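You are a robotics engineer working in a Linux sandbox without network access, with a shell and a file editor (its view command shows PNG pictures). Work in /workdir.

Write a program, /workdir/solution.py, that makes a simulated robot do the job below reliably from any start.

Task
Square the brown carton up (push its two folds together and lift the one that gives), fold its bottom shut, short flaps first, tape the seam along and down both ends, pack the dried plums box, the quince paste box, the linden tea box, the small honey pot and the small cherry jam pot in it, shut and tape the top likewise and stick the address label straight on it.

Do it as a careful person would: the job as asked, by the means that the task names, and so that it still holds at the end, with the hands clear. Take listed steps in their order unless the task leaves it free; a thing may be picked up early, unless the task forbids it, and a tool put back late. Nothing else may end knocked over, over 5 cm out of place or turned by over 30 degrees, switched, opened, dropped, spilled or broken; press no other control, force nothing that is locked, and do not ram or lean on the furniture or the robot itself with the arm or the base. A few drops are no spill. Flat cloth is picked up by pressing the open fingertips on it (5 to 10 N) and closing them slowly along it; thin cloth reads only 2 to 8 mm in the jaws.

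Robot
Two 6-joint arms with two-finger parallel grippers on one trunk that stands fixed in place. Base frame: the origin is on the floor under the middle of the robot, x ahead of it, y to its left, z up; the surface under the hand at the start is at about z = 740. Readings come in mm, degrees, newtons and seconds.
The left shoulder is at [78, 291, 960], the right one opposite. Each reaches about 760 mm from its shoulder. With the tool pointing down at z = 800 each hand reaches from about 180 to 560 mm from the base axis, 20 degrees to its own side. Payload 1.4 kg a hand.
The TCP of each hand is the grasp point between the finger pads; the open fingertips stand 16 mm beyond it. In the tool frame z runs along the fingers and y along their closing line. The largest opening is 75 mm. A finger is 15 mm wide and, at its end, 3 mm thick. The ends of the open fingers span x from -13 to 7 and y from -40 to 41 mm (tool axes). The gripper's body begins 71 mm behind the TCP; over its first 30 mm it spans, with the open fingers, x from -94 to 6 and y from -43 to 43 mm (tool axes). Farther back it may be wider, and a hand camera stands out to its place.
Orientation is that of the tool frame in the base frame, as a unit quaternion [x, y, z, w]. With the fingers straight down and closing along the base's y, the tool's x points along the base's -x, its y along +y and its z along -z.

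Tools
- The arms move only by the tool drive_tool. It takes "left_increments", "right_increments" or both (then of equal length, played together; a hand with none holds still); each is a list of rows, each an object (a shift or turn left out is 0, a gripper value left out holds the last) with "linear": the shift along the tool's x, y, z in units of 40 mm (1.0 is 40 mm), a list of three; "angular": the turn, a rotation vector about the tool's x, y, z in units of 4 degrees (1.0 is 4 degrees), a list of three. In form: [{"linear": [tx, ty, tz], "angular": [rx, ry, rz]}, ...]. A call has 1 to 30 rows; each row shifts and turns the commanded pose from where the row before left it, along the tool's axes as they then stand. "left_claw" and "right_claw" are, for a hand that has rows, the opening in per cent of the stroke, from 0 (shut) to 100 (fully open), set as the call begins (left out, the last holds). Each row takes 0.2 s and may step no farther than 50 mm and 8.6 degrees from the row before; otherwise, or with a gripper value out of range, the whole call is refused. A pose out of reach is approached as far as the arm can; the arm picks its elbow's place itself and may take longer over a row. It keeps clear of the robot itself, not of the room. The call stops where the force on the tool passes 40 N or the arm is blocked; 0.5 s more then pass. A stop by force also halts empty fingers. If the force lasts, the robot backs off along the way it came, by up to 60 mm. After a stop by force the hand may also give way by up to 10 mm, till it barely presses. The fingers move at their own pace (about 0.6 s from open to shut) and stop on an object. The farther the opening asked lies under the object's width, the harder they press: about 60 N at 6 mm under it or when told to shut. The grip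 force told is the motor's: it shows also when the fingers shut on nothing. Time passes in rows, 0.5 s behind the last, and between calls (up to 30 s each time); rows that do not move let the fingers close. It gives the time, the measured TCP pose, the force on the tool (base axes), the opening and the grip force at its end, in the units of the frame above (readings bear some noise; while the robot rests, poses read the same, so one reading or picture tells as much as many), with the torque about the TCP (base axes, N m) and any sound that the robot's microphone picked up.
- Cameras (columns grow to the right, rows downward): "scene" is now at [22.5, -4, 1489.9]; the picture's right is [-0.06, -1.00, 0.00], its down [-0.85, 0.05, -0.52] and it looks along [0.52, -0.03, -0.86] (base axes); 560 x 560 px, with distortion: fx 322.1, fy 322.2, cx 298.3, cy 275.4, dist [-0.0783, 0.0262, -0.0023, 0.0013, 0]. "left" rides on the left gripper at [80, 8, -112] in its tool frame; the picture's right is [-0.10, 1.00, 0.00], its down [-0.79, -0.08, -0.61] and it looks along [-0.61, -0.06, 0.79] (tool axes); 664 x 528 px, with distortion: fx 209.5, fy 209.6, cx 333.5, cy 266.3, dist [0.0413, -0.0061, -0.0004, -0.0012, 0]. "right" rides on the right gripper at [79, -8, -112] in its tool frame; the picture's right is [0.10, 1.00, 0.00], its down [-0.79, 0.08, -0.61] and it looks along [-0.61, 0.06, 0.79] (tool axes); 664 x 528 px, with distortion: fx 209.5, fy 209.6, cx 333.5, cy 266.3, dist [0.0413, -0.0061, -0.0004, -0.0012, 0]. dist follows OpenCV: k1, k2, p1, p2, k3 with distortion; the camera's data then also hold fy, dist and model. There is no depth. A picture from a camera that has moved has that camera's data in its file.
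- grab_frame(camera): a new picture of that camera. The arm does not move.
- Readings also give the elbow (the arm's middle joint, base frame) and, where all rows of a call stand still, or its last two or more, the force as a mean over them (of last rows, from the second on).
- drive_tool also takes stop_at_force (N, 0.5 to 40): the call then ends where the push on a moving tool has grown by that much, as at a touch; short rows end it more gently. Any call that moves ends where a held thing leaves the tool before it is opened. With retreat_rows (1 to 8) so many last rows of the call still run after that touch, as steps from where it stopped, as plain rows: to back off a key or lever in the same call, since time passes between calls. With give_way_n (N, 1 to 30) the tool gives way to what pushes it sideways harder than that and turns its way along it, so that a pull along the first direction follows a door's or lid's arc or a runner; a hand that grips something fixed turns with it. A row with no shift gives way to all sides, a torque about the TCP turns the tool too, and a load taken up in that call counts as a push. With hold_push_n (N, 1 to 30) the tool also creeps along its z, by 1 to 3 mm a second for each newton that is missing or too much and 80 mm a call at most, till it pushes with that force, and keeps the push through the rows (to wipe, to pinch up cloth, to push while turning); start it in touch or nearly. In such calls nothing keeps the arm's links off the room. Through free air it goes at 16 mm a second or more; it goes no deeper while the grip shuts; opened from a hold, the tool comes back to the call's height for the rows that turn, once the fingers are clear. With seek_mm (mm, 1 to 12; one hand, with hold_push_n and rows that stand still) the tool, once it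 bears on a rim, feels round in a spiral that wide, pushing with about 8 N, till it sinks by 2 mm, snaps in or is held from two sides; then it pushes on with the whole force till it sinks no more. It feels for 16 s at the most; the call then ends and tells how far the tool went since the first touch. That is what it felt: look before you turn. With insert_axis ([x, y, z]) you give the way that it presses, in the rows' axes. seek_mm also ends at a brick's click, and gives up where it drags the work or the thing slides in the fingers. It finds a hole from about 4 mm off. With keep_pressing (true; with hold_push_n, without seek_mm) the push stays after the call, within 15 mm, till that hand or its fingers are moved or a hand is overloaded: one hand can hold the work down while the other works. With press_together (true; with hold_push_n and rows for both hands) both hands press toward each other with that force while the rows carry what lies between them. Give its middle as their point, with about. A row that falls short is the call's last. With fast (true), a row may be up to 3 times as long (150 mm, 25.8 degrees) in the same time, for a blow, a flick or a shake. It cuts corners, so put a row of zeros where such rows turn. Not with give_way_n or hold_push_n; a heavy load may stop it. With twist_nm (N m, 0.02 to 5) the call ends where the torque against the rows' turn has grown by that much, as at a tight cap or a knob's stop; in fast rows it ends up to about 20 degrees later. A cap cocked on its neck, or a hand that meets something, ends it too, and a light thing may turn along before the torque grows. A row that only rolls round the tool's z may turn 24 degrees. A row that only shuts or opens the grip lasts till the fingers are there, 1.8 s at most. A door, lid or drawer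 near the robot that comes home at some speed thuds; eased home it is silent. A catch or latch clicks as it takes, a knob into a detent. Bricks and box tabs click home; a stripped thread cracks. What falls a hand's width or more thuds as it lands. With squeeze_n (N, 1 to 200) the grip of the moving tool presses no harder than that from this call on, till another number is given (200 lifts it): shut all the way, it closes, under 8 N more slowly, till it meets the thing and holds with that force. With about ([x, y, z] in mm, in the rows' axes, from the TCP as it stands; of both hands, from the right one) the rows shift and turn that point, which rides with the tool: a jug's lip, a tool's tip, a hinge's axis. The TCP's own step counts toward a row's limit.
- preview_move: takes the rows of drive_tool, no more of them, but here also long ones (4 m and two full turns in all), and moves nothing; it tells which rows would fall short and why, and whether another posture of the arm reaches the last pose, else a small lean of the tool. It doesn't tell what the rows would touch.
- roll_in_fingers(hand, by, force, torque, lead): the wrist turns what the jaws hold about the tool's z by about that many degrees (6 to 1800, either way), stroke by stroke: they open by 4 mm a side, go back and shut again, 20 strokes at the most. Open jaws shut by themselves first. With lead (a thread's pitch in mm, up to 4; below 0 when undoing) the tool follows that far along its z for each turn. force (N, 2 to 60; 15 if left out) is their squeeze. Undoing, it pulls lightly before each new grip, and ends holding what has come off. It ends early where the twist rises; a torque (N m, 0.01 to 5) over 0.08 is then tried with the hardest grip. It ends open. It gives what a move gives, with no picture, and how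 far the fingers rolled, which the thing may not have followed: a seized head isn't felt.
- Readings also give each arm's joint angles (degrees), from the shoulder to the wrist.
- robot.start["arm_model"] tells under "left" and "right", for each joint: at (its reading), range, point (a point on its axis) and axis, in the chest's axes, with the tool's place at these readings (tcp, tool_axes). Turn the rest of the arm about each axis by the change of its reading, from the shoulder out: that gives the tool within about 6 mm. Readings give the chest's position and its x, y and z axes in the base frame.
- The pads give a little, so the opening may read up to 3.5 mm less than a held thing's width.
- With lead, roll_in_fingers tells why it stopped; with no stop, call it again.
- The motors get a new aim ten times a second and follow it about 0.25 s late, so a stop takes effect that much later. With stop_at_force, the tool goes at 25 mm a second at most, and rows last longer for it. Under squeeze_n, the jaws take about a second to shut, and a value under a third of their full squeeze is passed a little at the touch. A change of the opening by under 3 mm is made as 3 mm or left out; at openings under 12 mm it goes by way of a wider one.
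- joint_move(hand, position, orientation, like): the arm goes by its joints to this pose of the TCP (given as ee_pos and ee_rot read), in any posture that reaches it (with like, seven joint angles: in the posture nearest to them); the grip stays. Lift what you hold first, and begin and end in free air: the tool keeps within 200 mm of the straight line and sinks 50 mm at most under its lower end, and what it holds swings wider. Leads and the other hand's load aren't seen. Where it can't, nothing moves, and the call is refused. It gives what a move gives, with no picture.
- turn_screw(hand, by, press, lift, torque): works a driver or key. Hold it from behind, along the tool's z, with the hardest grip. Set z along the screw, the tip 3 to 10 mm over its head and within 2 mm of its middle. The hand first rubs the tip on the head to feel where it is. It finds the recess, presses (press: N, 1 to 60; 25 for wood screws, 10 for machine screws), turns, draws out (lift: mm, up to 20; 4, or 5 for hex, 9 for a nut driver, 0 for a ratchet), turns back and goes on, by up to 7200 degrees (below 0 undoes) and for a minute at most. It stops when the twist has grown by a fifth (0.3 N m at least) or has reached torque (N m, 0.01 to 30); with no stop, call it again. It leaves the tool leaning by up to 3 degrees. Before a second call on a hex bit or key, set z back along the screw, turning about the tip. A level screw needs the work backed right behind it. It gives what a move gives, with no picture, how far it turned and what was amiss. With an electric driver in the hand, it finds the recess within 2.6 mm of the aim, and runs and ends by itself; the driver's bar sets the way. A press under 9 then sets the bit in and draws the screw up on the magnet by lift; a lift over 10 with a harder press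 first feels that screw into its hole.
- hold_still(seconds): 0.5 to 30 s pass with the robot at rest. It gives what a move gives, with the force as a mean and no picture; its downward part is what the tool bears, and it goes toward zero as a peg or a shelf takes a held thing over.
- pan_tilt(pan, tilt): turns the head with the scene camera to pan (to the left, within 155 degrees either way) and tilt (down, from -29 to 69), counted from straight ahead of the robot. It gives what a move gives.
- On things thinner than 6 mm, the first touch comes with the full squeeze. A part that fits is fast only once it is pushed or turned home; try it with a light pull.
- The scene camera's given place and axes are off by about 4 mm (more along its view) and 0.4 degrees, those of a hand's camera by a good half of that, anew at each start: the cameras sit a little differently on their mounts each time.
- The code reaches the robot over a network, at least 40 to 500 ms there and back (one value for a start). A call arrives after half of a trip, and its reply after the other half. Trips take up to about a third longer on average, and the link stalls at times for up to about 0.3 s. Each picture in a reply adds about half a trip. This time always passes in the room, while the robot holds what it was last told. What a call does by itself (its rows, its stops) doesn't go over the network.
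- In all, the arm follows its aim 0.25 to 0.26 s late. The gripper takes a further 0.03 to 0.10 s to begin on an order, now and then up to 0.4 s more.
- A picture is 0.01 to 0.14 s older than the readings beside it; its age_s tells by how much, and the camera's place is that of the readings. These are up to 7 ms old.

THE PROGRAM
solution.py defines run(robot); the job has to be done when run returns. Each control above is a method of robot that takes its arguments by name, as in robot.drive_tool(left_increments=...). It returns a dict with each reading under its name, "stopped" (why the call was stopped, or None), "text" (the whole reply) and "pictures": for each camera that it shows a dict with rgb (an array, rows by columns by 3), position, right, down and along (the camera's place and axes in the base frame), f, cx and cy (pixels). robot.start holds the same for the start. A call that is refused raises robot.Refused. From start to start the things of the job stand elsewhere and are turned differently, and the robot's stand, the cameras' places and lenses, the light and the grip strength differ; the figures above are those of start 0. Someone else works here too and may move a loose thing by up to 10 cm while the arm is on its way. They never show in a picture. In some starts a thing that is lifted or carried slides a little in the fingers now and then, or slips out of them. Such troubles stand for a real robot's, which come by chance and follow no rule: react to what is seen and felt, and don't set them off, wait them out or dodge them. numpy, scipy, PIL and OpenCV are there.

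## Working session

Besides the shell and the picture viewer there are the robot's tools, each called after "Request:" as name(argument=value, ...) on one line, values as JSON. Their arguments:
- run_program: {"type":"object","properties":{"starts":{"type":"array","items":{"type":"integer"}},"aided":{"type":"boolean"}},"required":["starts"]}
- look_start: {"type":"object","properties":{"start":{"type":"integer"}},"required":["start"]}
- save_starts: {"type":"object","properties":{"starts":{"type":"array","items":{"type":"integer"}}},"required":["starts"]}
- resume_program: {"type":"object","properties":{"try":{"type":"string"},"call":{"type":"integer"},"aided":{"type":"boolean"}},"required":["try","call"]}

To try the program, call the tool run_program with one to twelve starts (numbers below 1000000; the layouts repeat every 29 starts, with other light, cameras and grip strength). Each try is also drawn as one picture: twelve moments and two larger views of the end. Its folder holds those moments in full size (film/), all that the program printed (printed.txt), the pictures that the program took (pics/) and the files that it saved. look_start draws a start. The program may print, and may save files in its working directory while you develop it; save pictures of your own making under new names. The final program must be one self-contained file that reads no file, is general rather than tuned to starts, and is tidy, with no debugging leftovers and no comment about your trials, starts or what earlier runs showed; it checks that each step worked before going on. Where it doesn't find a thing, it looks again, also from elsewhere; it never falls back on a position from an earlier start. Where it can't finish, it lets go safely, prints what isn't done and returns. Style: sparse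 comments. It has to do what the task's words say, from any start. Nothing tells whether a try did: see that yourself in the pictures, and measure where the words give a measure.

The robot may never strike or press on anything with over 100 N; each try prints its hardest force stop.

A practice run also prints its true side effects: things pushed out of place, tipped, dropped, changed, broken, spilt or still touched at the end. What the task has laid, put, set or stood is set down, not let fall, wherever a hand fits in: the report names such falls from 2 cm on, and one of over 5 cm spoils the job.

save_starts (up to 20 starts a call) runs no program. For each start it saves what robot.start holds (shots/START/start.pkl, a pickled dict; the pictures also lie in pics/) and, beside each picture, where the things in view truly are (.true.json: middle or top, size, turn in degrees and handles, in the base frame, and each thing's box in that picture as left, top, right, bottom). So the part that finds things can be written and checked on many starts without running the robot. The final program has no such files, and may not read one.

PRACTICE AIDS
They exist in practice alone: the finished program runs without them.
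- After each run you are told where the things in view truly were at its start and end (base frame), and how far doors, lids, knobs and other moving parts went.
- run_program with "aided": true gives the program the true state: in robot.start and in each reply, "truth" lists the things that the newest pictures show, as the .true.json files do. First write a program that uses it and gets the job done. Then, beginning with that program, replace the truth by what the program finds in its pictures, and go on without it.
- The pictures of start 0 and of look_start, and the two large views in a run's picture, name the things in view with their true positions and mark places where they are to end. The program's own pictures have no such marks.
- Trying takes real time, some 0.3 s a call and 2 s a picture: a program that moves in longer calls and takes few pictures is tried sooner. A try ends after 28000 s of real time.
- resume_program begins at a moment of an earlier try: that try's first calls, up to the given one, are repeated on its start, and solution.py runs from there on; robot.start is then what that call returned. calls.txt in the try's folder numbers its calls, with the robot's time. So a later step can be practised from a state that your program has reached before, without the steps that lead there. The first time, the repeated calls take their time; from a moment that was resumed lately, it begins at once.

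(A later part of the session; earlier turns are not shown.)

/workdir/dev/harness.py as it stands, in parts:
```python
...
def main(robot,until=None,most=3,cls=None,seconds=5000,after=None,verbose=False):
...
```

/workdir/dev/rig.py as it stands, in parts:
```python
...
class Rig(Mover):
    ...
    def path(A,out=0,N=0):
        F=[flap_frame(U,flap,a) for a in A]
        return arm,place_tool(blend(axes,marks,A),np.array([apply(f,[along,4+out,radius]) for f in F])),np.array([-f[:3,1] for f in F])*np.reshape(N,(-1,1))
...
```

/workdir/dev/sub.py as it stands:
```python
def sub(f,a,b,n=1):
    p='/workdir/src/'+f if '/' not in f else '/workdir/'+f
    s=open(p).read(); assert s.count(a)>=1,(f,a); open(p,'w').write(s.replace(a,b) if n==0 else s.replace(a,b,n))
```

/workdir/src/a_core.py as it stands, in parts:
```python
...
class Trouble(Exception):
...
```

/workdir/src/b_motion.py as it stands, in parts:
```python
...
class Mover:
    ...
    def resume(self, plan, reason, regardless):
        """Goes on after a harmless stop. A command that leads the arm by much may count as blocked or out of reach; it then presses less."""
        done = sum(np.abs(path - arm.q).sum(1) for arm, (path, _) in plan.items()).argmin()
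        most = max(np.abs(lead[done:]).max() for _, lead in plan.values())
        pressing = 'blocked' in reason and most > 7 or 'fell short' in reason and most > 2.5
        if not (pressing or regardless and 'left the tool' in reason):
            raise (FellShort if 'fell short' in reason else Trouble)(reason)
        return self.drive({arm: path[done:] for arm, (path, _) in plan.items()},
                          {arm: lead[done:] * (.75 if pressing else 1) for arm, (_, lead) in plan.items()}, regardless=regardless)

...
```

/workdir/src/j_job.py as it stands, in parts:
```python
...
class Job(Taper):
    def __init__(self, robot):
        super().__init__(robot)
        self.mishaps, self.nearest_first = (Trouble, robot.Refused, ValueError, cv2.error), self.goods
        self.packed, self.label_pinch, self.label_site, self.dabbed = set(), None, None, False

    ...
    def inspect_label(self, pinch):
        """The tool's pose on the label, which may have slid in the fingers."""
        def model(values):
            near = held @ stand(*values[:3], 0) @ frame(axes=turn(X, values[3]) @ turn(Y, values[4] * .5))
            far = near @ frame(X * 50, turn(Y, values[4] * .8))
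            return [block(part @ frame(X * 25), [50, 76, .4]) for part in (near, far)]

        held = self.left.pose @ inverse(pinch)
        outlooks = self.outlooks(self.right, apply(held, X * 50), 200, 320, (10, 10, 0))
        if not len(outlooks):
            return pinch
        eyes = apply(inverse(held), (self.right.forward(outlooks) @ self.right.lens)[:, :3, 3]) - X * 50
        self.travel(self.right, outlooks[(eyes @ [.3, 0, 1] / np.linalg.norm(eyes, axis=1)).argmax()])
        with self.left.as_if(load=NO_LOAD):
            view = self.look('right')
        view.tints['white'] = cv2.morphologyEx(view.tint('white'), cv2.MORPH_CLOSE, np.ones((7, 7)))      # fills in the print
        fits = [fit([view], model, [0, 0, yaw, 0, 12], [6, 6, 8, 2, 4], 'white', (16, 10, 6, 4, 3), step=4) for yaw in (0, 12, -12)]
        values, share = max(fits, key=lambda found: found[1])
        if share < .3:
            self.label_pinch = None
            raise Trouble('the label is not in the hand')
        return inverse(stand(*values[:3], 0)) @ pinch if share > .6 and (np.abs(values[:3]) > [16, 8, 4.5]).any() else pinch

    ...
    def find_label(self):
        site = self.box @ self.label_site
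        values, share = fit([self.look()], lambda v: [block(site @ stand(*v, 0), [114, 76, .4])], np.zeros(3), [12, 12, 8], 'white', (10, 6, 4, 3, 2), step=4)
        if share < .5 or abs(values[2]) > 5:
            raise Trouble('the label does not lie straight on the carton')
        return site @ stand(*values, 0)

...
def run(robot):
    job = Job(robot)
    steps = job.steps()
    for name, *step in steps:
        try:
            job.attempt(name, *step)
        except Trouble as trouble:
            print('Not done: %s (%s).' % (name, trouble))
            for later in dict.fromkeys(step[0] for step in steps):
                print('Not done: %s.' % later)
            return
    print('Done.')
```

View /workdir/dev/m.png

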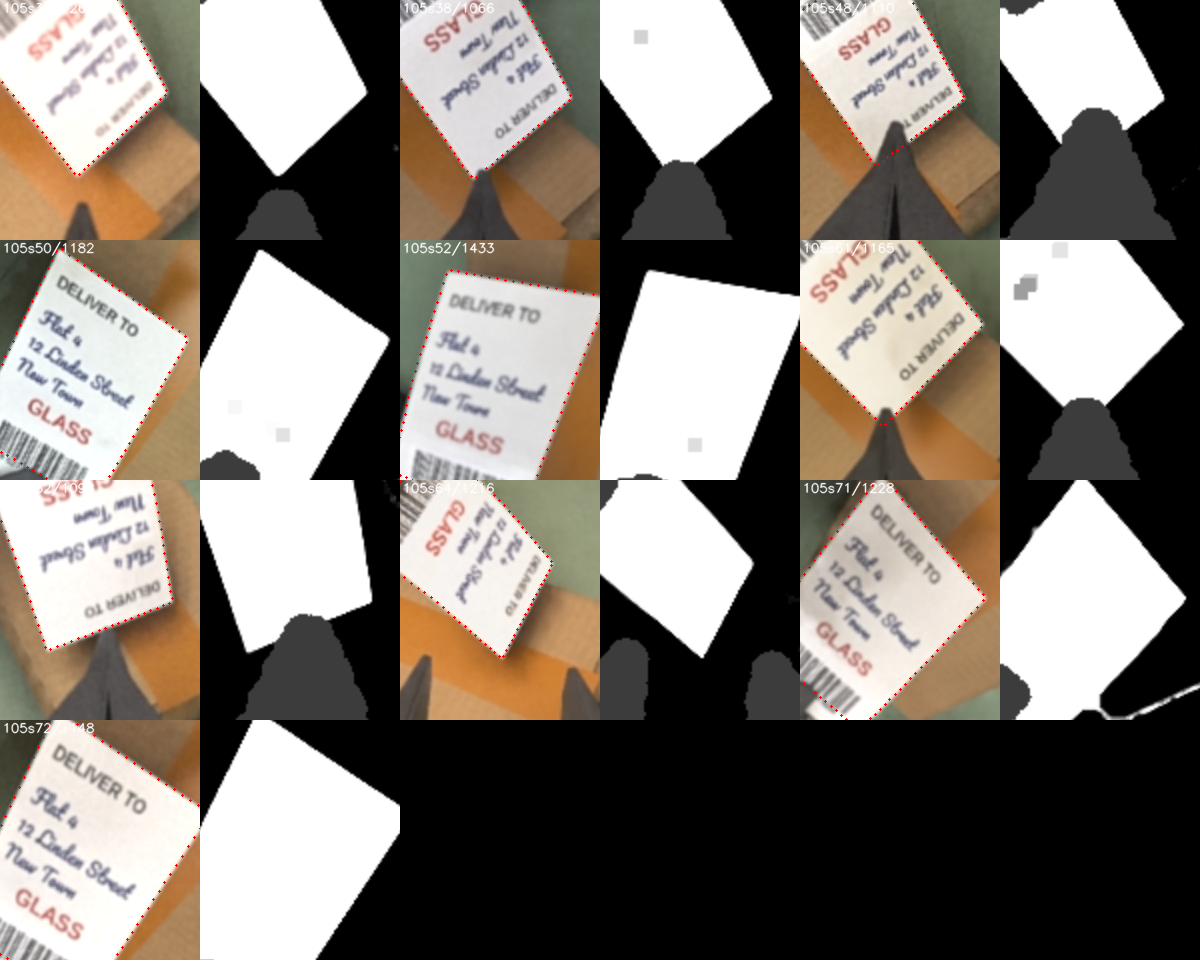

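```bash
cd /workdir; python3 - <<'E'
import sys; sys.path[:0]=['dev']
from sub import sub
sub('j_job.py',"if share > .6 and (np.abs(values[:3]) > [16, 8, 4.5]).any()","if share > .7 and (np.abs(values[:3]) > [10, 7, 3]).any()")
sub('j_job.py',"""        if share < .5 or abs(values[2]) > 5:
            raise Trouble('the label does not lie straight on the carton')
""","""        if share < .5:
            raise Trouble('the label is not seen on the carton')
        self.label_askew = abs(values[2])
""")
sub('j_job.py',"self.packed, self.label_pinch, self.label_site, self.dabbed = set(), None, None, False","self.packed, self.label_pinch, self.label_site, self.label_askew, self.dabbed = set(), None, None, 0, False")
sub('j_job.py',"""    print('Done.')""","""    print('Done.' if job.label_askew < 5 else 'Not done: the label is stuck on, but %.0f degrees askew.' % job.label_askew)""")
E
awk '$2>1960 && $2<2036 {printf "%s +%.1f %s; ", $1,$2-p,substr($4,1,4)} {p=$2}' runs/107_start312/calls.txt; echo; echo; awk '$2>2100 && $2<2165 {printf "%s +%.1f %s; ", $1,$2-p,substr($4,1,4)} {p=$2}' runs/107_start312/calls.txt; echo; grep -h "resume" runs/10[2-5]*/log.txt | cut -c13-190 | sed 's/row [0-9]*//' | sort | uniq -c | sort -rn | head -20
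```

```text
1077 +6.5 driv; 1078 +1.5 driv; 1079 +1.4 driv; 1080 +1.5 driv; 1081 +1.5 driv; 1082 +1.5 driv; 1083 +1.5 driv; 1084 +1.1 driv; 1085 +1.3 driv; 1086 +0.2 prev; 1087 +5.7 driv; 1088 +1.1 driv; 1089 +1.5 driv; 1090 +1.1 driv; 1091 +1.1 driv; 1092 +2.3 driv; 1093 +1.3 driv; 1094 +2.5 driv; 1095 +1.0 driv; 1096 +0.9 driv; 1097 +1.0 driv; 1098 +1.3 driv; 1099 +0.9 driv; 1100 +2.1 driv; 1101 +0.2 prev; 1102 +6.7 driv; 1103 +0.9 join; 1104 +1.5 driv; 1105 +1.2 prev; 1106 +5.1 driv; 1107 +5.1 driv; 1108 +0.9 join; 1109 +1.0 driv; 1110 +1.1 driv; 1111 +2.9 driv; 1112 +1.4 driv; 1113 +1.2 hold; 1114 +1.7 driv; 1115 +1.1 driv; 1116 +2.1 driv; 1117 +0.2 prev; 1118 +3.9 driv; 1119 +0.2 grab; 

1162 +1.2 driv; 1163 +1.3 driv; 1164 +1.3 driv; 1165 +1.3 driv; 1166 +0.9 driv; 1167 +0.9 driv; 1168 +1.0 driv; 1169 +0.9 driv; 1170 +0.9 driv; 1171 +1.5 driv; 1172 +1.5 driv; 1173 +1.5 driv; 1174 +1.5 driv; 1175 +1.3 driv; 1176 +1.9 driv; 1177 +1.9 driv; 1178 +0.2 prev; 1179 +6.5 driv; 1180 +0.9 join; 1181 +1.6 driv; 1182 +1.5 driv; 1183 +1.5 driv; 1184 +1.5 driv; 1185 +1.5 driv; 1186 +1.5 driv; 1187 +1.0 driv; 1188 +1.3 driv; 1189 +0.3 prev; 1190 +5.7 driv; 1191 +1.4 driv; 1192 +1.1 driv; 1193 +2.3 driv; 1194 +1.3 driv; 1195 +2.3 driv; 1196 +1.1 driv; 1197 +1.5 driv; 1198 +1.3 driv; 1199 +1.5 driv; 1200 +1.3 driv; 1201 +0.9 driv; 1202 +0.9 driv; 1203 +0.9 driv; 1204 +0.8 driv; 
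      7   resume stopped in  (left hand): the arm was blocked crease:271<tape_up:195<attempt:247
      3   resume stopped in  (right hand): the held thing left both:235<turn_over:249<attempt:247
      2   resume stopped in  (left hand): the arm was blocked  lean_on:87<lay_tape:173<tape_up:202<attempt:247
      2   resume an arm fell short of its path roll:127<round_edge:135<lay_tape:174<tape_up:202<attempt:247
      1 kdir/runs/098_start35/marks.pkl 213 0.0 [ 0.3  0.1  0.2  0.2 -0.1  0. ]
      1 kdir/runs/098_start21/marks.pkl 159 0.0 [ 0.  -0.1  0.   0.   0.  -0.2]
      1 kdir/runs/098_start11/marks.pkl 405 0.0 [ 0.2  0.1 -0.1 -0.4 -0.1 -0.1]
      1 TROUBLE Trouble('stopped in  (right hand): the held thing left the tool; the commanded pose is now the measured one') resume:72<drive:63<travel:123<come:135<put_down:124<se
      1 TROUBLE Trouble('stopped in  (right hand): the held thing left the tool; the commanded pose is now the measured one') resume:72<drive:63<travel:123<come:135<pack:96<attempt:
      1 TROUBLE Trouble('stopped in  (right hand): the held thing left the tool; the commanded pose is now the measured one') resume:72<drive:63<push:94<slide:97<take_up:111<tape_up
      1 TROUBLE Trouble('stopped in  (right hand): the held thing left the tool; the commanded pose is now the measured one') resume:72<drive:63<push:94<slide:97<take_up:111<set_asi
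      1 TROUBLE Trouble('stopped in  (right hand): the held thing left the tool; the commanded pose is now the measured one') resume:72<drive:63<push:94<slide:97<take_up:111<carry_g
      1 TROUBLE Trouble('stopped in  (right hand): the force on the tool passed its limit at 40 N (the readings are from after the stop); the commanded pose is now the measured one
      1 TROUBLE Trouble('stopped in  (left hand): the held thing left the tool; the commanded pose is now the measured one') resume:72<drive:63<travel:123<come:135<put_down:124<set_
      1 TROUBLE Trouble('stopped in  (left hand): the force on the tool passed its limit at 40 N (the readings are from after the stop); the commanded pose is now the measured one')
      1   resume stopped in  (right hand): the held thing left take_up:111<tape_up:200<attempt:247
      1   resume stopped in  (right hand): the held thing left take_up:111<set_aside:64<attempt:247
      1   resume stopped in  (right hand): the held thing left take_up:111<carry_gun:73<move_gun:73<attempt:247
      1   resume stopped in  (right hand): the held thing left pack:96<attempt:247
      1   resume stopped in  (right hand): the held thing lef put_down:124<set_aside:65<attempt:247
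```

```bash
cd /workdir; python3 - <<'E'
import sys; sys.path[:0]=['dev']
from sub import sub
sub('b_motion.py',"pressing = 'blocked' in reason and most > 7 or 'fell short' in reason and most > 2.5","pressing = most > 2.5 and ('blocked' in reason or 'fell short' in reason)")
E
cat > solution.py <<'E'
import sys; sys.path[:0]=['/workdir/src','/workdir/dev']
from harness import *
def run(robot): main(robot,most=7,seconds=3200)
E
export OMP_NUM_THREADS=1 OPENBLAS_NUM_THREADS=1; timeout 200 python3 dev/dry.py 1 10; cp -r src old/src_109
```

```text
1 (1): ok sim 1513s cpu 36s calls 458
10 (10): ok sim 1489s cpu 44s calls 455
```

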